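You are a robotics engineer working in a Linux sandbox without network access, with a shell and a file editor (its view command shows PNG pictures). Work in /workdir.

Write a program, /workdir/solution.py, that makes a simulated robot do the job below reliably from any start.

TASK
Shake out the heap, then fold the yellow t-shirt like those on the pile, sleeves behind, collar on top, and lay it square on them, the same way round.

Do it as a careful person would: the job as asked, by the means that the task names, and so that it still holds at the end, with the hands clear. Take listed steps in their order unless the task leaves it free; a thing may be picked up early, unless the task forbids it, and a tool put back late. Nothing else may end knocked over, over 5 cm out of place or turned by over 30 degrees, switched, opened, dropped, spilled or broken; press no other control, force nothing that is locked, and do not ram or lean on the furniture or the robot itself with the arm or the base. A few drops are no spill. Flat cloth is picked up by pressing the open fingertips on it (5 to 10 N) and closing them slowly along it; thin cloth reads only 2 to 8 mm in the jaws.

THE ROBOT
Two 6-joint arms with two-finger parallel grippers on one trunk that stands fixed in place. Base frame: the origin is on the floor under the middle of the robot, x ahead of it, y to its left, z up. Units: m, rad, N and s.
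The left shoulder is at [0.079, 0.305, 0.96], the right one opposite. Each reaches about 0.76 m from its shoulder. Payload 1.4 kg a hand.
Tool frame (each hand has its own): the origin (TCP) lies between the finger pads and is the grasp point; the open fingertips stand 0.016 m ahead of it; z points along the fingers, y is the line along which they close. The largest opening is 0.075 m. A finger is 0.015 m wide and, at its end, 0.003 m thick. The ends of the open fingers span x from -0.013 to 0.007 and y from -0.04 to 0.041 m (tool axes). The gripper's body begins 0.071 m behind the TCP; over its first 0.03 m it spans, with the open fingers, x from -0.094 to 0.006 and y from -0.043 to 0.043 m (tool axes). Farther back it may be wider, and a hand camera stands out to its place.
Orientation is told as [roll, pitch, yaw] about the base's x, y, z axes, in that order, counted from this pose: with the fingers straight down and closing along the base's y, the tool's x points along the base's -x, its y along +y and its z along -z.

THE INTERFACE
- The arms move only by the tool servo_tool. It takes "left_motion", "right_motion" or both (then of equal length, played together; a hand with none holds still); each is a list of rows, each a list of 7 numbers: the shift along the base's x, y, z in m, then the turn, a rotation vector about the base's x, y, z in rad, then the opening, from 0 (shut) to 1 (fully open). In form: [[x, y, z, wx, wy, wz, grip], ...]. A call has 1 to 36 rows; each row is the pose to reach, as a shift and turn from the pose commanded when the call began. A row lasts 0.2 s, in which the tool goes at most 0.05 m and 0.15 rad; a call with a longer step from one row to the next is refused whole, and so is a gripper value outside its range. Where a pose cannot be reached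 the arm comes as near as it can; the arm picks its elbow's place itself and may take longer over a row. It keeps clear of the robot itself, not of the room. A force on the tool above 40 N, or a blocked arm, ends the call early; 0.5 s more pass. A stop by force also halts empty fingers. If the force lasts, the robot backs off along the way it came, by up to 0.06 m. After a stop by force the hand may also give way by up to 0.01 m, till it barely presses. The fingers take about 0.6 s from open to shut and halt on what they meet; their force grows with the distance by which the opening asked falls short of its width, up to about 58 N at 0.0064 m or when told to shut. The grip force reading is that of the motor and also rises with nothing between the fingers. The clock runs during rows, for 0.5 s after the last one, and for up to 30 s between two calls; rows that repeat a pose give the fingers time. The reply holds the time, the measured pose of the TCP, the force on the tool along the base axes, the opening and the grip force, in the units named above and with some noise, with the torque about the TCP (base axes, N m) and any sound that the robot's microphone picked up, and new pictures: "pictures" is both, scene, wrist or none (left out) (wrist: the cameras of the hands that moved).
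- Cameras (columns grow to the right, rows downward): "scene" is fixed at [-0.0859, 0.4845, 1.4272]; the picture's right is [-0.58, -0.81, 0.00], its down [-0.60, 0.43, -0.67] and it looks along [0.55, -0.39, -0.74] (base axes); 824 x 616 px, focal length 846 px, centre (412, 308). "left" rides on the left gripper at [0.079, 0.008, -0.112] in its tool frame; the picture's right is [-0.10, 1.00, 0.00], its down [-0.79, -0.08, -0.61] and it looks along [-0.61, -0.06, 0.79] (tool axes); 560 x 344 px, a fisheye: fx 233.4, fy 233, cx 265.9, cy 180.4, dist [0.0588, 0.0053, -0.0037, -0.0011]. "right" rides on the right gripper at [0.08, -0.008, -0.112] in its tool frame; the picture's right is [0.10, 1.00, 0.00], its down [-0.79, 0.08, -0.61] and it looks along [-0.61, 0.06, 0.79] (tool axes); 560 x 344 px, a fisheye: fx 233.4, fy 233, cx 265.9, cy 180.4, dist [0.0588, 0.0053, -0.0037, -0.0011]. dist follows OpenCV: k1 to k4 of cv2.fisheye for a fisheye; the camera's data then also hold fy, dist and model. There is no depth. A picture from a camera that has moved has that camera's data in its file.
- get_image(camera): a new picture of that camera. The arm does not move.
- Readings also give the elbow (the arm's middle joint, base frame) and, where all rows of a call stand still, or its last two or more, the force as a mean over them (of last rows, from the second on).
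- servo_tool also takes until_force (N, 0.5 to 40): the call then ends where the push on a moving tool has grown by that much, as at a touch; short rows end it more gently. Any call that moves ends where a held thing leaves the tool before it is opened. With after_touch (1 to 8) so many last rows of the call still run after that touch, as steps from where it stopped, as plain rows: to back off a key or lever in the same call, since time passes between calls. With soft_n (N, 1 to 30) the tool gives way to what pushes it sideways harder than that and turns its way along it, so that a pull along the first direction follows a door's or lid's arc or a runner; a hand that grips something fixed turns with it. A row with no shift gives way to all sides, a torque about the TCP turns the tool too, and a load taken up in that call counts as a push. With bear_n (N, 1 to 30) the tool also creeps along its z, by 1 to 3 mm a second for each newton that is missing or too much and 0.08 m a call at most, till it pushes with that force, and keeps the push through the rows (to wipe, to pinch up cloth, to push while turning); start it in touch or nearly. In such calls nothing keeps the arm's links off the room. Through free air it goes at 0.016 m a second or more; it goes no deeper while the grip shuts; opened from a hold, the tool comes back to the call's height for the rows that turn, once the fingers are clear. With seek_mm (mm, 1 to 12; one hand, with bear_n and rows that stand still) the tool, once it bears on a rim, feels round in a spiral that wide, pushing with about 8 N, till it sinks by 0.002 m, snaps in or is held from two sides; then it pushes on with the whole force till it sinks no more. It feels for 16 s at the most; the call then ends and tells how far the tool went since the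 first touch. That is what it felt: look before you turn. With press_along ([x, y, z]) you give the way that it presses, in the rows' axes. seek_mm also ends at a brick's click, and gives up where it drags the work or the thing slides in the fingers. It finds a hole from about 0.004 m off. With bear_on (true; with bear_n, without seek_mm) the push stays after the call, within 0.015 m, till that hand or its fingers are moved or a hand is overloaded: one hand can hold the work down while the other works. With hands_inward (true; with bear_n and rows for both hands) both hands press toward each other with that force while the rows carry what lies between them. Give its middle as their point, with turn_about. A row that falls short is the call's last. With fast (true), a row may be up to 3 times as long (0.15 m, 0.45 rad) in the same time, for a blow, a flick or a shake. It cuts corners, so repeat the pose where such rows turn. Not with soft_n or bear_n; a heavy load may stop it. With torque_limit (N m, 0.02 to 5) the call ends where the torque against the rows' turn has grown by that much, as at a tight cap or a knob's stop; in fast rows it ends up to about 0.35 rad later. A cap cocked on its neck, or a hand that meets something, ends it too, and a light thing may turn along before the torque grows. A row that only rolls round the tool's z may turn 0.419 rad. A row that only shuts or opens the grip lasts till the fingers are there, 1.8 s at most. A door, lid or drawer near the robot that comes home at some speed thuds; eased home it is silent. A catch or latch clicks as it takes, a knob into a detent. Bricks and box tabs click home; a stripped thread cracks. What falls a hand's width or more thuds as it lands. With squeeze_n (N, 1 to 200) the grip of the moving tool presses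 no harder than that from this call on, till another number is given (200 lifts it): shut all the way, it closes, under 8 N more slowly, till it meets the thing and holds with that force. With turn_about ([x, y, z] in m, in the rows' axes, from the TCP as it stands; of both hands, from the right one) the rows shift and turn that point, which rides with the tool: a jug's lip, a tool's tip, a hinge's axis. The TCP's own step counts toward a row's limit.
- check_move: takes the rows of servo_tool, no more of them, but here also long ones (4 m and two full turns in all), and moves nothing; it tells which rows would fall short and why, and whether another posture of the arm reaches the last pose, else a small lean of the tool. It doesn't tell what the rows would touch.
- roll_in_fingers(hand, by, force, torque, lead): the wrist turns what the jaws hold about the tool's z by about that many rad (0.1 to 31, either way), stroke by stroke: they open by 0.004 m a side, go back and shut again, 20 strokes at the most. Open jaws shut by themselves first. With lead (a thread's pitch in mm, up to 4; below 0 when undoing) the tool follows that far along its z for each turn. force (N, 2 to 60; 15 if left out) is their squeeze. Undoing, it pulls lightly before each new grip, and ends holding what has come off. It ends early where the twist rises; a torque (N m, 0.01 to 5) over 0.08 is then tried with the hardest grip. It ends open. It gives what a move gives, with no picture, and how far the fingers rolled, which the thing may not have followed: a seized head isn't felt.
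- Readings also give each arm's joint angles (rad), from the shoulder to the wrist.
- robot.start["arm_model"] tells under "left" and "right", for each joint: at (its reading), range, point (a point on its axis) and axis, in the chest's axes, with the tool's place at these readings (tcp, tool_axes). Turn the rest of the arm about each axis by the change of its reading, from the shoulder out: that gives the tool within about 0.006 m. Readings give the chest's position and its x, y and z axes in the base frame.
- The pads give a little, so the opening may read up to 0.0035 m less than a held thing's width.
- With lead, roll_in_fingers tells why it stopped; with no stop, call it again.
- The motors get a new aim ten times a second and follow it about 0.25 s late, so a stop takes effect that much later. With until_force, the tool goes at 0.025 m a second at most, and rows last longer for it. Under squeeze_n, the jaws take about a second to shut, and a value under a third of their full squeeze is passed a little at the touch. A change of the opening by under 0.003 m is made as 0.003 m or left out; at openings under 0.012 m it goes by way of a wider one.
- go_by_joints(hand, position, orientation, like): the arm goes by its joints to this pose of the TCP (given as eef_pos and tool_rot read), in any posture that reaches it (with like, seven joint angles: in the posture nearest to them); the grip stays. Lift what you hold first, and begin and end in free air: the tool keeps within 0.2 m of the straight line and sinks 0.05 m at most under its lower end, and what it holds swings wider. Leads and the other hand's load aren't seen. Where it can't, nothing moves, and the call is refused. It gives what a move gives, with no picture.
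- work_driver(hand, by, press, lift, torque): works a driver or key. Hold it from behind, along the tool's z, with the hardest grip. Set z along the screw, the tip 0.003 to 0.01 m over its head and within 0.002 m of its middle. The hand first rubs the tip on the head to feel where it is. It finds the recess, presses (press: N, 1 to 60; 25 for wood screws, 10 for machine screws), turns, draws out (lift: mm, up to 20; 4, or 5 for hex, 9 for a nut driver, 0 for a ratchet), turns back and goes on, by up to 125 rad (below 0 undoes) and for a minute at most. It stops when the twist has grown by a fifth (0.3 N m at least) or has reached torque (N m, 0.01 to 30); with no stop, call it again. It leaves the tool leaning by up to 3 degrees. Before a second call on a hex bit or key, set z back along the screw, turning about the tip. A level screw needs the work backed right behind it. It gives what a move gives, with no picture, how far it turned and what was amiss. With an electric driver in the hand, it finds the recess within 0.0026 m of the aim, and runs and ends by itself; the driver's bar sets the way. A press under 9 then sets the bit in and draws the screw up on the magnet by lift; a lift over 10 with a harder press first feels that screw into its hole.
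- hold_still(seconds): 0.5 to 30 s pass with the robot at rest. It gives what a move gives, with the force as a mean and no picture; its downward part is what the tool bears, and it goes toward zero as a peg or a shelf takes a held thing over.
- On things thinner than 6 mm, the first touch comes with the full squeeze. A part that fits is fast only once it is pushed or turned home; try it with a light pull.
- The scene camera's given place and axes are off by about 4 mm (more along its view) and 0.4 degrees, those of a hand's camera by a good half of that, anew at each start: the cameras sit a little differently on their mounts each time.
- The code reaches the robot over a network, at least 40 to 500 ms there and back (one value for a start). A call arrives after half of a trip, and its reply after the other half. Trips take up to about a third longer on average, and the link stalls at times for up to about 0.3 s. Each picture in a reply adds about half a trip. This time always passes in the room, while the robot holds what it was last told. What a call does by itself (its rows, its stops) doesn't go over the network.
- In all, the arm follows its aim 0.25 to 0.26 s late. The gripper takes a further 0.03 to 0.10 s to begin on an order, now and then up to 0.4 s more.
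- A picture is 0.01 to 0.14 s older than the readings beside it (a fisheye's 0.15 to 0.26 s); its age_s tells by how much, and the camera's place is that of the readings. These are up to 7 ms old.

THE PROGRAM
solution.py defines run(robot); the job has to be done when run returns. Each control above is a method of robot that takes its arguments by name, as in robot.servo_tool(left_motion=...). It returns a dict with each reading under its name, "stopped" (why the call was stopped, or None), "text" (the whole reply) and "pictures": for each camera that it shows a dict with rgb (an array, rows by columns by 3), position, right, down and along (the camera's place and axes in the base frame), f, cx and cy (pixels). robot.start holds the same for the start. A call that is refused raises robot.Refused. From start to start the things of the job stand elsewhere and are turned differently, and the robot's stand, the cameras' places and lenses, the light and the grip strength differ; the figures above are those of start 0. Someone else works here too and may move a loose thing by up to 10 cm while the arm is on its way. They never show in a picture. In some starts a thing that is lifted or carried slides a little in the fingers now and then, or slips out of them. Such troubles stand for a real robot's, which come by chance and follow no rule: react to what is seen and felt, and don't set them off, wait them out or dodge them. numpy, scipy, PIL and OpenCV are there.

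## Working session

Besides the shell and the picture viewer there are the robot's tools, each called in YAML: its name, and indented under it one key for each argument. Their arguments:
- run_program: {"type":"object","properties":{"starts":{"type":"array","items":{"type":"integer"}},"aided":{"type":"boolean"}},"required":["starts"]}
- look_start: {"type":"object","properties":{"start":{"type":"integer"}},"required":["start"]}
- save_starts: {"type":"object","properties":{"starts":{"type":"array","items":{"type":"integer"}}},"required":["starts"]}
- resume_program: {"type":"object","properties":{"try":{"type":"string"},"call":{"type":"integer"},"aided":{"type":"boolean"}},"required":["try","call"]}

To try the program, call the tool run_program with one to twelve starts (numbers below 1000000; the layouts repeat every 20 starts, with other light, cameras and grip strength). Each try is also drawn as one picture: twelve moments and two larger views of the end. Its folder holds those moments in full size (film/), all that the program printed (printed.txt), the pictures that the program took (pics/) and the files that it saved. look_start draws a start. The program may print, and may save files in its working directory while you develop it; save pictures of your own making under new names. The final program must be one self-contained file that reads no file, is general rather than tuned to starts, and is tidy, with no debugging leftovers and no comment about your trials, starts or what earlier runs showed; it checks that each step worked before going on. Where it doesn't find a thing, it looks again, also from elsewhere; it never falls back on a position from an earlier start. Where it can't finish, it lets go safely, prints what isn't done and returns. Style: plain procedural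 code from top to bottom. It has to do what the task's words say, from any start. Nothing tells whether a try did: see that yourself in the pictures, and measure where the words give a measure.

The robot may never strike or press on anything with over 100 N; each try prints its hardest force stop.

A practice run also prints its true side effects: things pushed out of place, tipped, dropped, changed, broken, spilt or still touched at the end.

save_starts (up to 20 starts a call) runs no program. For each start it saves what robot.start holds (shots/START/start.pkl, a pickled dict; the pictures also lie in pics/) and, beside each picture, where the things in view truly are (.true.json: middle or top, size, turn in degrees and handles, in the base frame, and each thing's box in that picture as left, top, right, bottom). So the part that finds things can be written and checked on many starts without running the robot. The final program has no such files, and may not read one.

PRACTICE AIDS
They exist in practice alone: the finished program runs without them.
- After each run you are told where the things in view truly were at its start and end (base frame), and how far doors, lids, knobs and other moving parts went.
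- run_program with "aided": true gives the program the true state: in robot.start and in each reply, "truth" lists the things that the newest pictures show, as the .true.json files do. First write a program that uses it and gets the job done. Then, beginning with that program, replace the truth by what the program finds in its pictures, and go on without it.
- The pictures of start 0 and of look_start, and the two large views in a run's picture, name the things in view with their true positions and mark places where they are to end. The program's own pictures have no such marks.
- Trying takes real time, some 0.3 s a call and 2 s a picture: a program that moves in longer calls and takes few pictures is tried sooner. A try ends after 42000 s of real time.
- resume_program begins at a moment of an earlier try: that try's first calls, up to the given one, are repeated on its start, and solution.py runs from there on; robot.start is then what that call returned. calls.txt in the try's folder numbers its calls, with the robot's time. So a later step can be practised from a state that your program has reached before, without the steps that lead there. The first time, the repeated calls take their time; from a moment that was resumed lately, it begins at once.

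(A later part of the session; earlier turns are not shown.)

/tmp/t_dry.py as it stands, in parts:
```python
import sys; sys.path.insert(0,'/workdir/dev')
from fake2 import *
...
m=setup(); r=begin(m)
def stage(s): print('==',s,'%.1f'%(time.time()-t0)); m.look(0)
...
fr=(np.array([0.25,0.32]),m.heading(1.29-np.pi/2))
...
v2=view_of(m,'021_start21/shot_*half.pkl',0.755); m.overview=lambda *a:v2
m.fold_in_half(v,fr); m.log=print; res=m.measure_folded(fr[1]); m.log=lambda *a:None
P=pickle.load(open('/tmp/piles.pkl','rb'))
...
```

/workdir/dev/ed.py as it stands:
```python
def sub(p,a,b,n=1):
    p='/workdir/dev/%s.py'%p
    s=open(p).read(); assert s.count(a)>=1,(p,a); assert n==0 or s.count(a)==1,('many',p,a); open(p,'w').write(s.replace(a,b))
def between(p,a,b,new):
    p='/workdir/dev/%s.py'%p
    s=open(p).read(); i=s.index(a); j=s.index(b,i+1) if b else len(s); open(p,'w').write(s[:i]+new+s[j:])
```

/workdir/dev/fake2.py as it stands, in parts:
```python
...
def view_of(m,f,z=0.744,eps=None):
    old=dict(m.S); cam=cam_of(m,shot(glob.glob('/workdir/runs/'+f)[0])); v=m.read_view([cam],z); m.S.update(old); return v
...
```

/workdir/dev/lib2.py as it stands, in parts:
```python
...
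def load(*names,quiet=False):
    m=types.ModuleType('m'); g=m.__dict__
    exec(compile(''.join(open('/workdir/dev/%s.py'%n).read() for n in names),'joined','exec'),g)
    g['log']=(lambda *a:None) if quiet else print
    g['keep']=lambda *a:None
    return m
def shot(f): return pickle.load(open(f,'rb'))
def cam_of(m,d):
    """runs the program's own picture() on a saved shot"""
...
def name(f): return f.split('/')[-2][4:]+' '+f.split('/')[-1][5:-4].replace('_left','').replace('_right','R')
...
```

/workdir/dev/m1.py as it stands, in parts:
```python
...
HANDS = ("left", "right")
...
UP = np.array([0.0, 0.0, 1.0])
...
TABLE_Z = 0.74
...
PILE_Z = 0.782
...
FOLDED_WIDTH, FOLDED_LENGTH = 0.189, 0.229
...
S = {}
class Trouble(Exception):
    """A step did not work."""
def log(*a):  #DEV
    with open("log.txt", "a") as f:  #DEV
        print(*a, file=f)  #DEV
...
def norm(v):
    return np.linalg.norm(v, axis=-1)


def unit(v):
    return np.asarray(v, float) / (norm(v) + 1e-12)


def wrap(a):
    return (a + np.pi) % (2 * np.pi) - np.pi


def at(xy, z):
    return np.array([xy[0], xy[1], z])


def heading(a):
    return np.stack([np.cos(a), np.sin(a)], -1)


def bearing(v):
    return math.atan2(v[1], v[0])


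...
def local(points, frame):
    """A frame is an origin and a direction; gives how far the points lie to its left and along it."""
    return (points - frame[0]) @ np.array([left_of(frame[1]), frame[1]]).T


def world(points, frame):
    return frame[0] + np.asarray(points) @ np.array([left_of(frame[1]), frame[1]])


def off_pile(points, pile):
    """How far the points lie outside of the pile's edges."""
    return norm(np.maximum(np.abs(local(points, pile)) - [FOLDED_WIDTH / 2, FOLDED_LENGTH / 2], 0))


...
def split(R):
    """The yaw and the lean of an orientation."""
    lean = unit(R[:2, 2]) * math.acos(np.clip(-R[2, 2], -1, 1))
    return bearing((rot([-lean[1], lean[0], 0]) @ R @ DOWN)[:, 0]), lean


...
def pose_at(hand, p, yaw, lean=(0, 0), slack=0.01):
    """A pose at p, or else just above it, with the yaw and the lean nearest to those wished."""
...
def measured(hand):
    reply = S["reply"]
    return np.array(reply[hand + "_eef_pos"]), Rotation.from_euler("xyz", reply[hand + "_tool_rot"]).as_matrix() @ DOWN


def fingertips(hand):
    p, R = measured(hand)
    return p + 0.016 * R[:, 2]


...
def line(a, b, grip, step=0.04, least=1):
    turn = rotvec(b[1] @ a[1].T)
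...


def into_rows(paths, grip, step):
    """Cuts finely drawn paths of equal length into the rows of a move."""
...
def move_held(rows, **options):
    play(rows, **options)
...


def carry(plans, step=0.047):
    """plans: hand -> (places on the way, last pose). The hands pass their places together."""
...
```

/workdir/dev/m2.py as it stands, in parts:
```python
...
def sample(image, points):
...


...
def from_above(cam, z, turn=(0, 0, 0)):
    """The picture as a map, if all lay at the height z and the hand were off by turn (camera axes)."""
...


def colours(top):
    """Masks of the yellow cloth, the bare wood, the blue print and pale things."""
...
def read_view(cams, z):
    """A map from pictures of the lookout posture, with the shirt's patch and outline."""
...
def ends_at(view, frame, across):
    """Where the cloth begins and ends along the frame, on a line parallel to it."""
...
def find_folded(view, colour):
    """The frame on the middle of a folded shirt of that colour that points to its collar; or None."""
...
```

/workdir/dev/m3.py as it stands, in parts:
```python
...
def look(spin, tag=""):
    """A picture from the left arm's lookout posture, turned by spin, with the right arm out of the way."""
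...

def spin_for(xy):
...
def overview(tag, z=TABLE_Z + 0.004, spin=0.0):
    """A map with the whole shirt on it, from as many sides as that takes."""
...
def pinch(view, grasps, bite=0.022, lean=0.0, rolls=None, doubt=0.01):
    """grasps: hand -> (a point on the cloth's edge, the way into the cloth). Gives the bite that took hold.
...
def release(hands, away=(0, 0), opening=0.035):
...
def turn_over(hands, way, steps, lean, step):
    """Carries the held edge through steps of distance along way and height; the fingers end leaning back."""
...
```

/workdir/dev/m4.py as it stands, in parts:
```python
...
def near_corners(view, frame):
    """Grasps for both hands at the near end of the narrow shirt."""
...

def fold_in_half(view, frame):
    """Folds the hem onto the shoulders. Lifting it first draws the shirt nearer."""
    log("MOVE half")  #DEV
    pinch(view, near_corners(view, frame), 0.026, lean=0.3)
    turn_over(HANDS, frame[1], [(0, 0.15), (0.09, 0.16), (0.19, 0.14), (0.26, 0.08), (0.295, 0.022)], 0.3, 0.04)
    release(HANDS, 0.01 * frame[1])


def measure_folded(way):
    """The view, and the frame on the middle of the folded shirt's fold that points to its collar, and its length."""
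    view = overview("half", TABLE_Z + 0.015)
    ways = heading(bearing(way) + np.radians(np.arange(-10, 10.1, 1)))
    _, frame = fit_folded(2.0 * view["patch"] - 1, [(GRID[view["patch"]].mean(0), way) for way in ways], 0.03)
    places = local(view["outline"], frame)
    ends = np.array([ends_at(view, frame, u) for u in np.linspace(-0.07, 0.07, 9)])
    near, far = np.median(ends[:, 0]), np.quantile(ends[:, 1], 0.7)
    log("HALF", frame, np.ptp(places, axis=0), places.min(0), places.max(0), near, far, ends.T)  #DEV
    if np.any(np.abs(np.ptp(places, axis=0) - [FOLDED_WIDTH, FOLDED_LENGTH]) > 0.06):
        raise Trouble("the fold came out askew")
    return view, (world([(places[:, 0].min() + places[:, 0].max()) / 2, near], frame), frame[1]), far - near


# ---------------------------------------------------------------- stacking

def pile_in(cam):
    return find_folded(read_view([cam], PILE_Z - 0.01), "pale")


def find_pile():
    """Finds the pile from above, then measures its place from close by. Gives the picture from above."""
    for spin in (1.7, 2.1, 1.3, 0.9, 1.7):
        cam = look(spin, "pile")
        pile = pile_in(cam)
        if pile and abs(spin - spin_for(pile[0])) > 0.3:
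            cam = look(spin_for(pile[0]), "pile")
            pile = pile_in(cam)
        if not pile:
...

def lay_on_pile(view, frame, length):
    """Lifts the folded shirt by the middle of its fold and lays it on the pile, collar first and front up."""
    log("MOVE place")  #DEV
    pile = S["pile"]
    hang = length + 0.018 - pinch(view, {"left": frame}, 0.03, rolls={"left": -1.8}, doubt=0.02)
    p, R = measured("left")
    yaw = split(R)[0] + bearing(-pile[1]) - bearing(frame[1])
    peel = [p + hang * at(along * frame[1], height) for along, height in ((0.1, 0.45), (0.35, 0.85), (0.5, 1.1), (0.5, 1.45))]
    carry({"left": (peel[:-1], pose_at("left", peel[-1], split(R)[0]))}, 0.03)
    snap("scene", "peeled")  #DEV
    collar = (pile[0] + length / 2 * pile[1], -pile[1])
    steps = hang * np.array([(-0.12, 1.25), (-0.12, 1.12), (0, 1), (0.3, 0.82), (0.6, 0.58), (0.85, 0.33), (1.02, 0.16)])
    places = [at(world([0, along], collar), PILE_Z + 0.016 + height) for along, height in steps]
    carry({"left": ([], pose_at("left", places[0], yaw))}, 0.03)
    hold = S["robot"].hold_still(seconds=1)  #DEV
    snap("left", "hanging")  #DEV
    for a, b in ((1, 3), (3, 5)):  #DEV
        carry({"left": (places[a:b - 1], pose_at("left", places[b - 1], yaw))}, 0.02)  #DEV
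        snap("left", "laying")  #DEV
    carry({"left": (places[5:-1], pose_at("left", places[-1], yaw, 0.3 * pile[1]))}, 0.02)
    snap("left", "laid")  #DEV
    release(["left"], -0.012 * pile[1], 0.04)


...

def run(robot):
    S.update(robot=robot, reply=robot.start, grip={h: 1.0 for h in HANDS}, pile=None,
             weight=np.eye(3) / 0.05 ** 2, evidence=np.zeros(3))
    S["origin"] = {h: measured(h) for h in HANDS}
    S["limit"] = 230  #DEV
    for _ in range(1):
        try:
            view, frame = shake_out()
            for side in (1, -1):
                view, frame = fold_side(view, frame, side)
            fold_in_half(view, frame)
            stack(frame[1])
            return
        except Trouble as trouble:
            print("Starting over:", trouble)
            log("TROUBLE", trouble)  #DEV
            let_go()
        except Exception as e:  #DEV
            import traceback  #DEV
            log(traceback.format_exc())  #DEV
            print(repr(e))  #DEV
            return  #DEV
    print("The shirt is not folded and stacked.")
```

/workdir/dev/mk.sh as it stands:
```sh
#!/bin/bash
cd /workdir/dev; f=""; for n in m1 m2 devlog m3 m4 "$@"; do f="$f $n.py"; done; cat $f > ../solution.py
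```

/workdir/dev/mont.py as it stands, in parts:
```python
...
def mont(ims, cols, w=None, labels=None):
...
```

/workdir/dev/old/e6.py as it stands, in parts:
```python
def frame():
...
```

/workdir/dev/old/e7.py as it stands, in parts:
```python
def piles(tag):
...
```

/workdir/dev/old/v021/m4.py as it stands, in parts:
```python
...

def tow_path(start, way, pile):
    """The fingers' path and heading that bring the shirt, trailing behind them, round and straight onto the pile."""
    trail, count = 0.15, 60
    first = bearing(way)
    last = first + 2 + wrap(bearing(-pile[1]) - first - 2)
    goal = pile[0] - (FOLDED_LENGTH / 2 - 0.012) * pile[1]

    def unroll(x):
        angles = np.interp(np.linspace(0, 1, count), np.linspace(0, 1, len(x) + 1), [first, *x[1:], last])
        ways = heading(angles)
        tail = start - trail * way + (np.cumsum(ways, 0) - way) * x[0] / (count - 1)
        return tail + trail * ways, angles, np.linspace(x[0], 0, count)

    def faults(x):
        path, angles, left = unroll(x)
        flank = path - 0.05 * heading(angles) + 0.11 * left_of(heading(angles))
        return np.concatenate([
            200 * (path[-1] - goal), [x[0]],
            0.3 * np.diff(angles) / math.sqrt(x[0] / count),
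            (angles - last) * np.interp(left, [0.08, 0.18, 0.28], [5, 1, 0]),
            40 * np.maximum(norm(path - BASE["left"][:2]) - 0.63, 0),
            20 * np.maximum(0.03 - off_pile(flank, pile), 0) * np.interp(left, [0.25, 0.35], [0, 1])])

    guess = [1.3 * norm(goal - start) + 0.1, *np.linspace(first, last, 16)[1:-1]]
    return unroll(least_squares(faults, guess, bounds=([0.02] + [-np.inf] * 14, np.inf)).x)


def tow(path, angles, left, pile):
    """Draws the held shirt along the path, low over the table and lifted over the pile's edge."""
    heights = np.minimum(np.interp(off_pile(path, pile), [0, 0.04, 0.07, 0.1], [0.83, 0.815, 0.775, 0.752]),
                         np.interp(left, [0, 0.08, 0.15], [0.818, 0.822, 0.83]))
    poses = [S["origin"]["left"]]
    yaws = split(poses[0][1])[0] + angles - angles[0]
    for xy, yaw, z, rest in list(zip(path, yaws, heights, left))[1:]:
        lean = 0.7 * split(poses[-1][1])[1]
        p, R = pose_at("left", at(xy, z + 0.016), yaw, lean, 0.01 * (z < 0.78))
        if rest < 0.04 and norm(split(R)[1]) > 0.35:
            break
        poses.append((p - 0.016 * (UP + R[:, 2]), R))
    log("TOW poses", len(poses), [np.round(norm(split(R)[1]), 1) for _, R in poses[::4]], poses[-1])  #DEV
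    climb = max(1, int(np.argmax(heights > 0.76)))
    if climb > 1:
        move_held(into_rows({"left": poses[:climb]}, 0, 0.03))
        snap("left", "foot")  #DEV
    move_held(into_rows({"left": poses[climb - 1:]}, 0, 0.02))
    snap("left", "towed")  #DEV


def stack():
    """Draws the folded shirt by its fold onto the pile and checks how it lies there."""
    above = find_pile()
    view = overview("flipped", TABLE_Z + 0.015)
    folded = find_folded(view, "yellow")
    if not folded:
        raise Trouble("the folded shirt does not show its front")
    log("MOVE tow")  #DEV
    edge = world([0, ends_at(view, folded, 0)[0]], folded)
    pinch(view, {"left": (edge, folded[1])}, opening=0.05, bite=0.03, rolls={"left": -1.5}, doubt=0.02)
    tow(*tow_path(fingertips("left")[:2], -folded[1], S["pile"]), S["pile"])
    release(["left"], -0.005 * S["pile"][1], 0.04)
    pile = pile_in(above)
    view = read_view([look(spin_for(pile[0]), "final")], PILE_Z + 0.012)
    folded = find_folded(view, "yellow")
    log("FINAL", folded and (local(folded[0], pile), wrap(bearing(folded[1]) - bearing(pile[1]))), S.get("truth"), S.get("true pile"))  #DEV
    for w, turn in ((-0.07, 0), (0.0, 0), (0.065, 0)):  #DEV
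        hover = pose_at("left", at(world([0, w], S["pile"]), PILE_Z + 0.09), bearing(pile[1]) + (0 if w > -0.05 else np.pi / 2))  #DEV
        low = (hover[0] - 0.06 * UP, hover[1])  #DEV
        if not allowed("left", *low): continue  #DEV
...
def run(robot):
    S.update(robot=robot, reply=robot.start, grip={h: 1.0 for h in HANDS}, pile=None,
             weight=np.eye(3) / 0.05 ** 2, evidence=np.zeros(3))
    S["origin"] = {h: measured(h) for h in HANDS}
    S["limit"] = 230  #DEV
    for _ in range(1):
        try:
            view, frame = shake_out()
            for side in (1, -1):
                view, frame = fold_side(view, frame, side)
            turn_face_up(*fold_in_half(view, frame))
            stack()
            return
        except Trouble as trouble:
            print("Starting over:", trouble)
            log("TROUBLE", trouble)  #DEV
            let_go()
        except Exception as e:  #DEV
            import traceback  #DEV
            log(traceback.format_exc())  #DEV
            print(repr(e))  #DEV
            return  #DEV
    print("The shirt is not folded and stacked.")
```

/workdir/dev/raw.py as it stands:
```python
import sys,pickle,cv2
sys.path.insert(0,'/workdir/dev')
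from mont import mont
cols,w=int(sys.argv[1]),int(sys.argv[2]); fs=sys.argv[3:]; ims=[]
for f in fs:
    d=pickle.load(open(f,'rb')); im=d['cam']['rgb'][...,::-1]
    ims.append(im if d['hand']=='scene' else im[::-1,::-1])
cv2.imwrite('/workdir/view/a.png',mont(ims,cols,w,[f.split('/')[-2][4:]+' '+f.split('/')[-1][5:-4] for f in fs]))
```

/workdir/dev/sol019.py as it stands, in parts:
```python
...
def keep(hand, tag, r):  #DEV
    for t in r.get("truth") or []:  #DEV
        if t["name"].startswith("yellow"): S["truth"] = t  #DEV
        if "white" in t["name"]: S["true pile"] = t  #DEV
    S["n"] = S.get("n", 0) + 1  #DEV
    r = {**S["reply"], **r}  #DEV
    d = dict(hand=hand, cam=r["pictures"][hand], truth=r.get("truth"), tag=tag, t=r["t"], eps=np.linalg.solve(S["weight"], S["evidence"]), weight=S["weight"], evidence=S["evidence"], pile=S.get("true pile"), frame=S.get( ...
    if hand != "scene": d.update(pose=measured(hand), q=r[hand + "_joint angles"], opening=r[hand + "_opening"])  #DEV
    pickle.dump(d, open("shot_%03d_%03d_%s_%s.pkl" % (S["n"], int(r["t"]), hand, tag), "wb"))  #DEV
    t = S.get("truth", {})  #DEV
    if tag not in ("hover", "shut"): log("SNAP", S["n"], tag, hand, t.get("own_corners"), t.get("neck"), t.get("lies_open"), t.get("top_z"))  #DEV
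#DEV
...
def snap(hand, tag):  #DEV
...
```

```bash
cd /workdir/dev; cp m4.py old/m4_hang.py; cat > /tmp/e2.py <<'EOF'
import sys; sys.path.insert(0,'/workdir/dev')
from ed import *
old=open('/workdir/dev/old/v021/m4.py').read()
def part(a,b): i=old.index(a); return old[i:old.index(b,i+1)]
between('m4','def fold_in_half','def pile_in','''def fold_in_half(view, frame):
    """Folds the hem onto the shoulders. Lifting it first draws the shirt nearer."""
    log("MOVE half")  #DEV
    pinch(view, near_corners(view, frame), 0.026, lean=0.3)
    turn_over(HANDS, frame[1], [(0, 0.15), (0.09, 0.16), (0.19, 0.14), (0.255, 0.08), (0.285, 0.022)], 0.3, 0.04)
    release(HANDS, 0.01 * frame[1])
    view = overview("half", TABLE_Z + 0.015)
    places = local(view["outline"], frame)
    size = np.ptp(places, axis=0)
    log("HALF", size, places.min(0), places.max(0))  #DEV
    if np.any(np.abs(size - [FOLDED_WIDTH, FOLDED_LENGTH]) > 0.06):
        raise Trouble("the fold came out askew")
    return view, (world(places.min(0) + [size[0] / 2, 0], frame), frame[1])


def turn_face_up(view, frame):
    """Lifts the folded shirt by its fold and lays it down on its other side."""
    log("MOVE flip")  #DEV
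    pinch(view, near_corners(view, frame), 0.03, lean=0.3, doubt=0.02)
    now = {h: measured(h) for h in HANDS}
    across = (now["left"][0] - now["right"][0])[:2]
    up, down = {}, {}
    for h, side in zip(HANDS, (1, -1)):
        y = 0.24 + side * (norm(across) / 2 + 0.002)
        yaw = split(now[h][1])[0] + np.pi / 2 - bearing(across)
        up[h] = ([now[h][0] + at(0.05 * frame[1], 0.13), now[h][0] + at(0.03 * frame[1], 0.23)],
                 pose_at(h, np.array([0.25, y, 0.985]), yaw, (0, -0.3 * side)))
        down[h] = ([np.array([0.34, y, 0.915]), np.array([0.47, y, 0.8])], pose_at(h, np.array([0.52, y, 0.772]), yaw, (-0.4, -0.3 * side)))
    carry(up, 0.04)
    carry(down, 0.03)
    release(HANDS, (0.02, 0), 0.04)


# ---------------------------------------------------------------- stacking

''')
between('m4','def lay_on_pile','def run(robot)',part('def tow_path','def tow(')+'''def tow(path, angles, left, pile):
    """Draws the held shirt along the path, low over the table, and with its front lifted onto the pile."""
    heights = np.minimum(np.interp(off_pile(path, pile), [0, 0.025, 0.06, 0.1], [0.885, 0.86, 0.8, 0.755]),
                         np.interp(left, [0, 0.015, 0.04], [0.818, 0.85, 0.885]))
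    poses = [S["origin"]["left"]]
    yaws = split(poses[0][1])[0] + angles - angles[0]
    for xy, yaw, z, rest in list(zip(path, yaws, heights, left))[1:]:
        lean = 0.7 * split(poses[-1][1])[1]
        p, R = pose_at("left", at(xy, z + 0.016), yaw, lean, 0.01 * (z < 0.78))
        if rest < 0.04 and norm(split(R)[1]) > 0.35:
            break
        poses.append((p - 0.016 * (UP + R[:, 2]), R))
    log("TOW poses", len(poses), [np.round(norm(split(R)[1]), 1) for _, R in poses[::4]], poses[-1])  #DEV
    climb = max(1, int(np.argmax(heights > 0.76)))
    if climb > 1:
        move_held(into_rows({"left": poses[:climb]}, 0, 0.03))
        snap("left", "foot")  #DEV
    marks = [climb - 1] + [int(np.argmax(left < d)) for d in (0.22, 0.16, 0.1, 0.045)] + [len(poses) - 1]  #DEV
    for a, b in zip(marks, marks[1:]):  #DEV
        move_held(into_rows({"left": poses[a:b + 1]}, 0, 0.03))
        snap("left", "towing")  #DEV
        snap("scene", "towing")  #DEV


def stack():
    """Draws the folded shirt by its fold onto the pile and checks how it lies there."""
    above = find_pile()
    view = overview("flipped", TABLE_Z + 0.015)
    folded = find_folded(view, "yellow")
    if not folded:
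        raise Trouble("the folded shirt does not show its front")
    log("MOVE tow")  #DEV
    edge = world([0, ends_at(view, folded, 0)[0]], folded)
    pinch(view, {"left": (edge, folded[1])}, 0.035, rolls={"left": -1.5}, doubt=0.02)
    tow(*tow_path(fingertips("left")[:2], -folded[1], S["pile"]), S["pile"])
    release(["left"], -0.005 * S["pile"][1], 0.04)
    snap("left", "released")  #DEV
    pile = pile_in(above)
    view = read_view([look(spin_for(pile[0]), "final")], PILE_Z + 0.012)
    folded = find_folded(view, "yellow")
    log("FINAL", folded and (local(folded[0], pile), wrap(bearing(folded[1]) - bearing(pile[1]))), S.get("truth"), S.get("true pile"))  #DEV
    snap("scene", "final")  #DEV


''')
sub('m4','''            fold_in_half(view, frame)
            stack(frame[1])
''','''            turn_face_up(*fold_in_half(view, frame))
            stack()
''')
sub('m4','trail, count = 0.15, 60','trail, count = 0.15, 90')
sub('x_place','''        fold_in_half(view, frame)
        stack(frame[1])
''','''        turn_face_up(*fold_in_half(view, frame))
        stack()
''')
sub('devlog','''    if tag not in''','''    for u in r.get("truth") or []:  #DEV
        if "folded" in u["name"] and tag != "hover": log("   ", u["name"], u["centre"], u["yaw"], u["tilt"])  #DEV
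    if tag not in''')
EOF
python3 /tmp/e2.py; python3 - <<'EOF'
s=open('/tmp/t_dry.py').read()
i=s.index("m.fold_in_half(v,fr);")
s=s[:i]+'''m.fold_in_half(v,fr); stage('flip'); m.turn_face_up(v2,(m.world([0,0.16],fr),fr[1]))
v3=view_of(m,'014_start10/shot_*flipped.pkl',0.755); m.overview=lambda *a:v3
P=pickle.load(open('/tmp/piles.pkl','rb'))
for k,t in P.items():
  for off in ((0,0),):
    pile=(np.array(t['centre'][:2])+off,m.heading(np.radians(t['yaw']+90))); m.pile_in=lambda c:pile
    ff=m.fit_folded; m.fit_folded=lambda votes,g,reach:(1,pile) if reach==0.04 else ff(votes,g,reach)
    rel=m.release; m.release=lambda *a:(print('== stack',k,pile[0].round(3),m.fingertips('left').round(3),m.local(m.fingertips('left')[:2],pile).round(3),m.split(m.measured('left')[1])[1].round(2),'yaw err %.2f'%m.wrap(m.split(m.measured('left')[1])[0]-m.bearing(pile[1])-np.pi/2)),rel(*a))
    m.stack(); m.fit_folded=ff; m.release=rel
print(time.time()-t0)
'''
open('/tmp/t_dry.py','w').write(s)
EOF
python3 /tmp/t_dry.py | tail -24; ./mk.sh x_place
```

```text
== sleeve 3.4
== corner 3.5
== sleeve 3.6
== half 3.6
== flip 4.0
== stack 0 [0.078 0.584] [0.008 0.509 0.818] [-0.    -0.103] [0. 0.] yaw err 0.01
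== stack 1 [0.046 0.622] [-0.043  0.571  0.818] [-0.    -0.103] [0. 0.] yaw err 0.01
== stack 2 [0.011 0.572] [-0.064  0.502  0.818] [-0.    -0.103] [0. 0.] yaw err 0.01
== stack 3 [0.    0.594] [-0.076  0.525  0.818] [-0.    -0.103] [0. 0.] yaw err 0.01
== stack 4 [0.089 0.601] [0.05  0.506 0.818] [ 0.    -0.103] [0. 0.] yaw err 0.01
== stack 10 [0.048 0.572] [-0.018  0.493  0.818] [-0.    -0.103] [0. 0.] yaw err 0.01
== stack 11 [0.095 0.602] [0.024 0.528 0.818] [-0.    -0.103] [0. 0.] yaw err 0.01
== stack 12 [-0.026  0.585] [-0.106  0.52   0.818] [-0.    -0.103] [0. 0.] yaw err 0.01
== stack 13 [0.04  0.641] [-0.042  0.579  0.818] [-0.    -0.103] [0. 0.] yaw err 0.01
== stack 14 [0.045 0.658] [0.006 0.562 0.818] [-0.    -0.103] [-0.  0.] yaw err 0.01
== stack 15 [0.031 0.655] [-0.016  0.563  0.818] [-0.    -0.103] [0. 0.] yaw err 0.01
== stack 16 [0.066 0.591] [0.    0.512 0.818] [-0.    -0.103] [0. 0.] yaw err 0.01
== stack 17 [0.049 0.563] [0.009 0.469 0.818] [-0.    -0.103] [0. 0.] yaw err 0.01
== stack 18 [0.032 0.614] [-0.022  0.527  0.818] [-0.    -0.103] [0. 0.] yaw err 0.01
== stack 19 [0.042 0.565] [-0.057  0.538  0.818] [ 0.    -0.102] [0. 0.] yaw err 0.01
== stack 6 [0.026 0.636] [-0.019  0.544  0.818] [-0.    -0.103] [0. 0.] yaw err 0.01
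== stack 7 [0.07  0.641] [-0.017  0.587  0.818] [-0.    -0.103] [0. 0.] yaw err 0.01
== stack 8 [0.069 0.629] [-0.028  0.597  0.818] [-0.    -0.103] [0. 0.] yaw err 0.01
14.054002285003662
```

resume_program:
  try: "021_start21"
  call: 145
  aided: true

```text
start 21: the program ran to its end; ended at 406 s after 53 calls; force stops 0; side effects: none; picture: runs/023_start21/film.png
truly, at the start (base frame, m): yellow t-shirt middle [0.314, 0.372, 0.767], its own corners (two of the hem, then the upper outer ends) [[0.301, 0.428, 0.742], [0.244, 0.367, 0.742], [0.228, 0.327, 0.741], [0.363, 0.45, 0.741]], the middle of its top edge [0.335, 0.27, 0.749], 20% lying open; folded white t-shirt middle [0.046, 0.622, 0.771], turned -60.0 degrees; folded blue t-shirt middle [0.053, 0.629, 0.75], turned -62.0 degrees
truly, at the end (base frame, m): yellow t-shirt middle [0.016, 0.634, 0.799], its own corners (two of the hem, then the upper outer ends) [[0.063, 0.744, 0.795], [0.12, 0.636, 0.79], [0.044, 0.681, 0.808], [0.007, 0.713, 0.789]], the middle of its top edge [0.098, 0.697, 0.787], 26% lying open
```

```bash
cd /workdir; grep -A100 "^HALF" runs/023_start21/log.txt | cut -c1-230; python3 dev/raw.py 4 400 $(ls runs/023_start21/shot_* | grep -v -E "pile|side|scene_towing")
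```

```text
HALF [0.198 0.214] [-0.098  0.147] [0.1   0.361]
MOVE flip
PINCH left (array([0.444, 0.341]), array([ 0.951, -0.311])) (1.242238807613573, array([-0.004, -0.294])) r 0.389 opening 0.048
PINCH right (array([0.396, 0.193]), array([ 0.951, -0.311])) (1.280826100913289, array([0.251, 0.508])) r 0.594 opening 0.048
  t=339.2 (6s) left to [0.447 0.335 0.819] y1.2 [-0.  -0.3] err [ 0.001 -0.002  0.001] [0.016 0.003 0.006] F [0.3, 0.2, 1.9] open 0.0484   
  t=339.2 (6s) right to [0.399 0.188 0.817] y1.3 [0.3 0.5] err [-0.003 -0.006  0.003] [-0.002  0.001 -0.018] F [0.8, 0.8, 2.7] open 0.0477   
shift left [-0.     0.004] agree 0.98
shift right [-0.006  0.006] agree 0.96
eps [-0.015  0.044  0.031]
  t=341.4 (25s) left to [0.447 0.339 0.755] y1.2 [-0.  -0.3] err [-0.    -0.003  0.004] [-0.026 -0.005  0.006] F [-3.9, -0.1, 7.7] open 0.0482   
  t=341.4 (25s) right to [0.393 0.194 0.755] y1.3 [0.3 0.5] err [0.003 0.001 0.012] [ 0.015 -0.015  0.001] F [-3.4, -5.8, 16.7] open 0.0477   
  t=342.2 (18s) right to [0.393 0.194 0.762] y1.3 [0.3 0.5] err [0.002 0.002 0.006] [ 0.015 -0.017  0.002] F [1.2, 1.4, 9.7] open 0.0477   
  t=348.3 (123s) left to [0.47  0.332 0.755] y1.2 [-0.  -0.3] err [-0.006 -0.006  0.006] [-0.045  0.01  -0.003] F [2.3, 3.4, 7.5] open 0.0081   
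  t=348.3 (123s) right to [0.416 0.186 0.762] y1.3 [0.3 0.5] err [0.002 0.008 0.008] [ 0.042 -0.014  0.012] F [1.2, 3.4, 7.6] open 0.007   
  t=351.6 (53s) left to [0.25  0.312 0.985] y1.6 [ 0.  -0.3] err [-0.    -0.003 -0.001] [-0.004 -0.007  0.002] F [4.2, 0.9, 1.4] open 0.0073   
  t=351.6 (53s) right to [0.25  0.168 0.985] y1.6 [0.  0.5] err [-0.002 -0.003 -0.002] [0.005 0.004 0.007] F [5.7, 10.5, 3.0] open 0.0068   
  t=354.6 (48s) left to [0.52  0.312 0.772] y1.6 [-0.2 -0.3] err [-0.003  0.001  0.   ] [-0.011  0.    -0.009] F [-9.6, -1.5, 2.6] open 0.0075   
  t=354.6 (48s) right to [0.52  0.168 0.772] y1.6 [0.2 0.9] err [-0.001  0.008  0.006] [ 0.015 -0.002  0.001] F [-11.2, -8.1, 4.3] open 0.0068   
  t=357.1 (20s) left to [0.543 0.325 0.889] y1.6 [-0.  -0.1] err [0.015 0.003 0.001] [ 0.013 -0.042  0.01 ] F [10.0, 2.5, -0.5] open 0.0403   
  t=357.1 (20s) right to [0.531 0.133 0.893] y1.6 [0.2 0.9] err [ 0.003 -0.006 -0.006] [-0.018 -0.005 -0.007] F [-8.3, -5.0, -1.3] open 0.0398   
  t=361.2 (4s) left to [0.11  0.656 1.251] y-2.9 [0.1 0.8] err [-0.012 -0.    -0.002] [-0.032 -0.008 -0.013] F [0.5, -2.9, -5.1] open 0.0066   
  t=361.2 (4s) right to [ 0.38 -0.23  0.98] y0.3 [0. 0.] err [0.    0.002 0.   ] [0.01  0.    0.007] F [3.7, 1.1, 1.2] open 0.0077   
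SNAP 7 pile left [[0.372, 0.169, 0.747], [0.382, 0.312, 0.741], [0.407, 0.218, 0.772], [0.426, 0.174, 0.759]] [0.35, 0.219, 0.742] 0.26 0.789
FOLDED pale (array([0.019, 0.644]), array([0.87 , 0.492])) score 0.82 print [-0.    -0.037] 0.0031839999999999998
  t=365.0 (4s) left to [-0.016  0.624  0.862] y2.1 [0. 0.] err [ 0.001 -0.003  0.003] [-0.006  0.     0.013] F [-0.5, 0.7, 1.3] open 0.0066   
    folded white t-shirt [0.046, 0.622, 0.771] -60.0 0
    folded blue t-shirt [0.053, 0.629, 0.75] -62.0 0
SNAP 8 pileclose left [[0.372, 0.169, 0.747], [0.382, 0.312, 0.741], [0.407, 0.218, 0.772], [0.426, 0.174, 0.759]] [0.35, 0.219, 0.742] 0.26 0.789
PILE (array([0.019, 0.644]), array([0.87 , 0.492])) close (array([0.019, 0.651]), array([0.87 , 0.492])) 0.65177435 true {'name': 'folded white t-shirt', 'centre': [0.046, 0.622, 0.771], 'size': [0.189, 0.229, 0.021], 'yaw': -60.0
  t=370.1 (6s) left to [0.407 0.204 1.251] y1.7 [ 0.8 -0.2] err [-0.002  0.006 -0.002] [ 0.01   0.003 -0.006] F [0.7, -1.0, -0.8] open 0.0066   
  t=370.1 (6s) right to [ 0.38 -0.23  0.98] y0.3 [0. 0.] err [-0.001 -0.002 -0.   ] [-0.001  0.002  0.   ] F [2.8, 0.9, 1.0] open 0.0077   
SNAP 9 flipped left [[0.372, 0.169, 0.747], [0.382, 0.312, 0.741], [0.407, 0.218, 0.772], [0.426, 0.174, 0.759]] [0.35, 0.219, 0.742] 0.26 0.789
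FOLDED yellow (array([0.449, 0.248]), array([-0.999, -0.052])) score 0.70 print [ 0.014 -0.03 ] 0.00212
MOVE tow
PINCH left (array([0.56 , 0.254]), array([-0.999, -0.052])) (-1.4992412597428126, array([-0.063, -0.424])) r 0.495 opening 0.053
  t=376.2 (7s) left to [0.553 0.256 0.817] y-1.5 [-0.1 -0.4] err [ 0.003 -0.005  0.001] [ 0.004 -0.004  0.01 ] F [-11.5, -0.5, -0.7] open 0.0532   
shift left [-0.01  -0.004] agree 0.95
eps [-0.014  0.044  0.032]
  t=378.5 (17s) left to [0.543 0.252 0.751] y-1.5 [-0.1 -0.1] err [-0.003  0.     0.007] [-0.004  0.009 -0.005] F [-6.1, -0.3, 10.4] open 0.053   
  t=384.7 (97s) left to [0.517 0.25  0.751] y-1.5 [-0.1 -0.1] err [0.007 0.002 0.007] [ 0.005 -0.027 -0.008] F [6.4, -1.3, 10.4] open 0.0073   
TOW poses 90 [np.float64(0.1), np.float64(0.1), np.float64(0.2), np.float64(0.3), np.float64(0.4), np.float64(0.5), np.float64(0.6), np.float64(0.6), np.float64(0.6), np.float64(0.6), np.float64(0.6), np.float64(0.7), np.float64(0
       [-0.869, -0.495,  0.   ],
       [-0.   , -0.   , -1.   ]]))
  t=392.1 (111s) left to [0.185 0.801 0.771] y1.5 [0.  0.2] err [0.003 0.006 0.001] [ 0.019 -0.022 -0.023] F [-2.2, -10.0, 2.6] open 0.0037   
    folded blue t-shirt [0.053, 0.629, 0.75] -62.0 0
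    folded white t-shirt [0.046, 0.622, 0.771] -60.0 0
SNAP 11 foot left [[0.368, 0.866, 0.753], [0.353, 0.727, 0.742], [0.325, 0.82, 0.772], [0.314, 0.869, 0.759]] [0.377, 0.81, 0.742] 0.25 0.78
  t=394.1 (26s) left to [0.112 0.725 0.898] y1.9 [0. 0.] err [-0.004 -0.003 -0.002] [-0.021  0.013 -0.002] F [1.7, 9.4, -0.2] open 0.0037   
    folded white t-shirt [0.046, 0.622, 0.771] -60.0 0
    folded blue t-shirt [0.053, 0.629, 0.75] -62.0 0
SNAP 12 towing left [[0.172, 0.818, 0.742], [0.227, 0.692, 0.741], [0.172, 0.768, 0.774], [0.124, 0.787, 0.764]] [0.22, 0.781, 0.742] 0.19 0.897
    folded white t-shirt [0.046, 0.622, 0.771] -60.0 0
    folded blue t-shirt [0.053, 0.629, 0.75] -62.0 0
SNAP 13 towing scene [[0.172, 0.818, 0.742], [0.227, 0.692, 0.741], [0.172, 0.768, 0.774], [0.124, 0.787, 0.764]] [0.22, 0.781, 0.742] 0.19 0.897
  t=395.5 (19s) left to [0.065 0.682 0.901] y2.1 [0. 0.] err [ 0.002 -0.002  0.001] [ 0.001 -0.003  0.002] F [0.0, 8.8, -0.7] open 0.0037   
    folded white t-shirt [0.046, 0.622, 0.771] -60.0 0
    folded blue t-shirt [0.053, 0.629, 0.75] -62.0 0
SNAP 14 towing left [[0.138, 0.792, 0.743], [0.198, 0.686, 0.743], [0.141, 0.743, 0.79], [0.095, 0.761, 0.773]] [0.186, 0.749, 0.746] 0.2 0.902
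    folded white t-shirt [0.046, 0.622, 0.771] -60.0 0
    folded blue t-shirt [0.053, 0.629, 0.75] -62.0 0
SNAP 15 towing scene [[0.138, 0.792, 0.743], [0.198, 0.686, 0.743], [0.141, 0.743, 0.79], [0.095, 0.761, 0.774]] [0.185, 0.749, 0.746] 0.19 0.902
  t=396.9 (17s) left to [0.014 0.648 0.901] y2.1 [0. 0.] err [-0.001  0.001 -0.   ] [-0.003 -0.004  0.012] F [-1.1, 8.2, -0.2] open 0.0037   
    folded white t-shirt [0.046, 0.622, 0.771] -60.0 0
    folded blue t-shirt [0.053, 0.629, 0.75] -62.0 0
SNAP 16 towing left [[0.108, 0.783, 0.782], [0.177, 0.673, 0.786], [0.103, 0.722, 0.814], [0.059, 0.744, 0.792]] [0.146, 0.733, 0.773] 0.22 0.901
    folded white t-shirt [0.046, 0.622, 0.771] -60.0 0
    folded blue t-shirt [0.053, 0.629, 0.75] -62.0 0
SNAP 17 towing scene [[0.108, 0.783, 0.782], [0.177, 0.673, 0.786], [0.103, 0.722, 0.814], [0.059, 0.745, 0.792]] [0.146, 0.733, 0.773] 0.22 0.9
  t=398.3 (13s) left to [-0.039  0.618  0.896] y2.1 [0. 0.] err [-0.    -0.002  0.   ] [-0.     0.    -0.003] F [-1.6, 5.7, -0.1] open 0.0037   
    folded white t-shirt [0.046, 0.622, 0.771] -60.0 0
    folded blue t-shirt [0.053, 0.629, 0.75] -62.0 0
SNAP 18 towing left [[0.062, 0.75, 0.791], [0.126, 0.639, 0.787], [0.053, 0.688, 0.813], [0.01, 0.711, 0.79]] [0.102, 0.707, 0.785] 0.23 0.896
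    folded white t-shirt [0.046, 0.622, 0.771] -60.0 0
    folded blue t-shirt [0.053, 0.629, 0.75] -62.0 0
SNAP 19 towing scene [[0.062, 0.75, 0.791], [0.126, 0.639, 0.787], [0.053, 0.688, 0.813], [0.01, 0.711, 0.79]] [0.102, 0.707, 0.785] 0.23 0.896
  t=399.8 (15s) left to [-0.07   0.601  0.834] y2.1 [0. 0.] err [0.    0.001 0.001] [ 0.002 -0.001  0.   ] F [0.6, 0.4, 1.7] open 0.0037   
    folded white t-shirt [0.046, 0.622, 0.771] -60.0 0
    folded blue t-shirt [0.053, 0.629, 0.75] -62.0 0
SNAP 20 towing left [[0.063, 0.744, 0.798], [0.12, 0.636, 0.791], [0.043, 0.68, 0.809], [0.007, 0.713, 0.789]] [0.098, 0.696, 0.788] 0.25 0.835
    folded white t-shirt [0.046, 0.622, 0.771] -60.0 0
    folded blue t-shirt [0.053, 0.629, 0.75] -62.0 0
SNAP 21 towing scene [[0.063, 0.744, 0.798], [0.12, 0.636, 0.791], [0.043, 0.68, 0.809], [0.007, 0.713, 0.789]] [0.098, 0.696, 0.788] 0.25 0.835
  t=402.0 (21s) left to [-0.074  0.599  0.94 ] y2.1 [0. 0.] err [-0.002  0.002 -0.005] [-0.003 -0.002  0.014] F [0.9, -1.0, -2.6] open 0.0396   
    folded white t-shirt [0.046, 0.622, 0.771] -60.0 0
    folded blue t-shirt [0.053, 0.629, 0.75] -62.0 0
SNAP 22 released left [[0.063, 0.744, 0.795], [0.12, 0.636, 0.79], [0.044, 0.681, 0.808], [0.007, 0.713, 0.789]] [0.098, 0.697, 0.787] 0.26 0.833
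FOLDED pale (array([0.018, 0.644]), array([0.875, 0.485])) score 0.82 print [-0.001 -0.037] 0.003204
  t=405.9 (5s) left to [0.024 0.658 1.251] y-2.6 [-0.1  0.8] err [-0.002 -0.001  0.005] [-0.007  0.01  -0.004] F [-1.0, -1.9, -5.2] open 0.0075   
  t=405.9 (5s) right to [ 0.38 -0.23  0.98] y0.3 [0. 0.] err [0.001 0.001 0.001] [-0.001 -0.004 -0.   ] F [-0.3, -1.6, -0.9] open 0.0077   
SNAP 23 final left [[0.063, 0.744, 0.795], [0.12, 0.636, 0.79], [0.044, 0.681, 0.808], [0.007, 0.713, 0.789]] [0.098, 0.697, 0.787] 0.26 0.833
FOLDED yellow (array([0.003, 0.654]), array([0.839, 0.545])) score 0.78 print [ 0.008 -0.039] 0.003096
FINAL (array([ 0.016, -0.009]), 0.06981317007977328) {'name': 'yellow t-shirt', 'centre': [0.016, 0.634, 0.799], 'corners': [[-0.004, 0.516, 0.789], [0.148, 0.602, 0.784], [0.056, 0.762, 0.797], [-0.102, 0.649, 0.798]], 'top_z': 0
SNAP 24 final scene [[0.063, 0.744, 0.795], [0.12, 0.636, 0.79], [0.044, 0.681, 0.808], [0.007, 0.713, 0.789]] [0.098, 0.697, 0.787] 0.26 0.833
```

View /workdir/view/a.png

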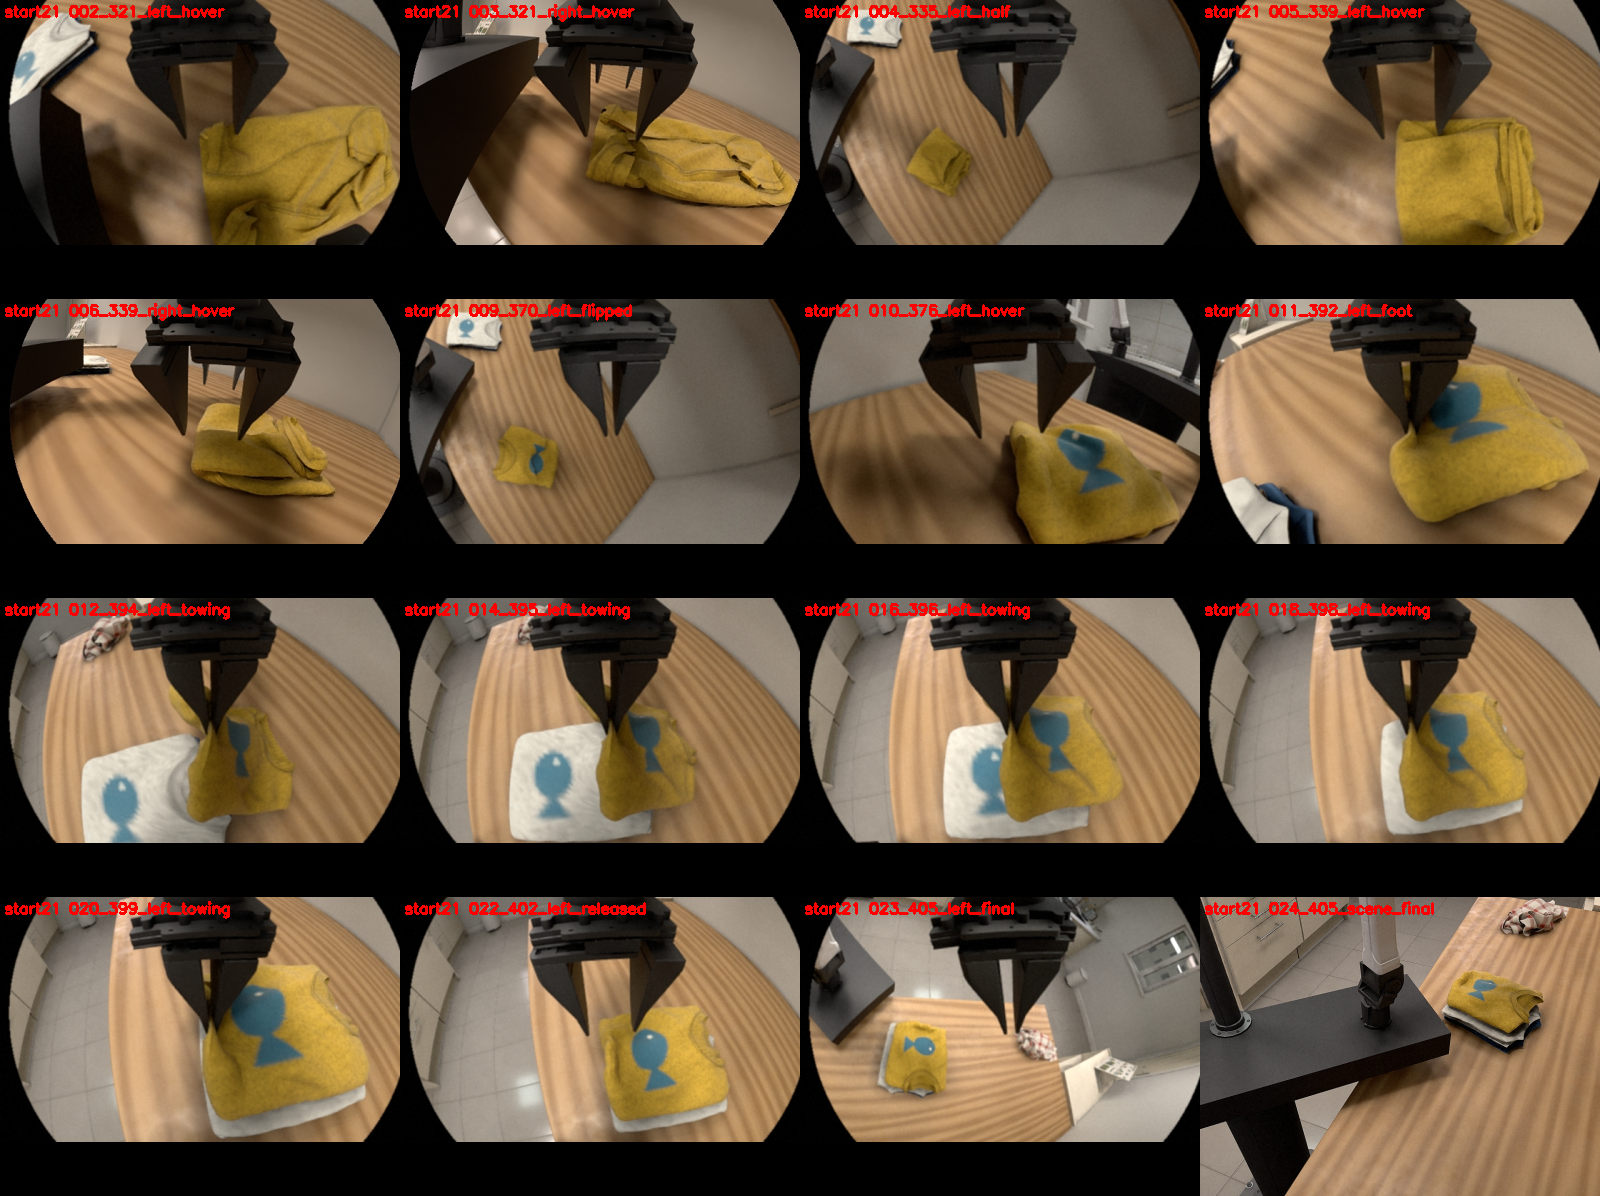

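```bash
cd /workdir; cat > dev/onpile.py <<'EOF'
"""onpile.py x y bearing  file:z ...  -> rectified views with the believed pile and the fingertips"""
import sys; sys.path.insert(0,'/workdir/dev')
from lib2 import *
m=load('m1','m2',quiet=True); ims=[]; names=[]
pile=(np.array([float(sys.argv[1]),float(sys.argv[2])]),m.heading(float(sys.argv[3])))
for a in sys.argv[4:]:
    f,z=a.split(':'); f=glob.glob(f)[0]; d=shot(f); cam=cam_of(m,d); look=d['pose'][0][2]>1.2
    top=m.from_above(cam,float(z),d['eps'] if look else (0,0,0))[...,::-1].copy()
    tip=d['pose'][0]+0.016*d['pose'][1][:,2]
    on=np.linalg.norm(tip[:2]-pile[0])<0.17 or look
    fr=pile if on else (tip[:2]+0.1*d['pose'][1][:2,1]*np.sign((m.colours(top[...,::-1])['yellow'][...,None]*(m.GRID-tip[:2])).sum((0,1))@d['pose'][1][:2,1]),None)
    if not on: fr=(fr[0],m.unit(fr[0]-tip[:2]))
    st=np.arange(-0.19,0.19,0.001); pts=m.world(np.stack(np.meshgrid(-st,-st),-1),fr)
    im=np.dstack([m.sample(top[...,k],pts) for k in range(3)]).astype(np.uint8)
    P=lambda q:(int(190-q[0]*1000),int(190-q[1]*1000))
    cv2.rectangle(im,P((0.0945,0.1145)),P((-0.0945,-0.1145)),(0,0,255),1); cv2.line(im,P((0,0.19)),P((0,-0.19)),(0,0,255),1)
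    if not look: cv2.circle(im,P(m.local(tip[:2],fr)),4,(0,255,0),-1)
    ims.append(im); names.append(name(f)[8:]+' %s'%z)
cv2.imwrite('/workdir/view/a.png',mont(ims,4,None,names))
EOF
R=runs/023_start21; python3 dev/onpile.py 0.019 0.651 0.515 $R/shot_008*:0.78 $R/shot_010*:0.76 $R/shot_011*:0.76 $R/shot_012*:0.78 $R/shot_014*:0.78 $R/shot_016*:0.78 $R/shot_018*:0.78 $R/shot_020*:0.78 $R/shot_020*:0.805 $R/shot_022*:0.805 $R/shot_007*:0.78 $R/shot_023*:0.805
```

```text
(no output)
```

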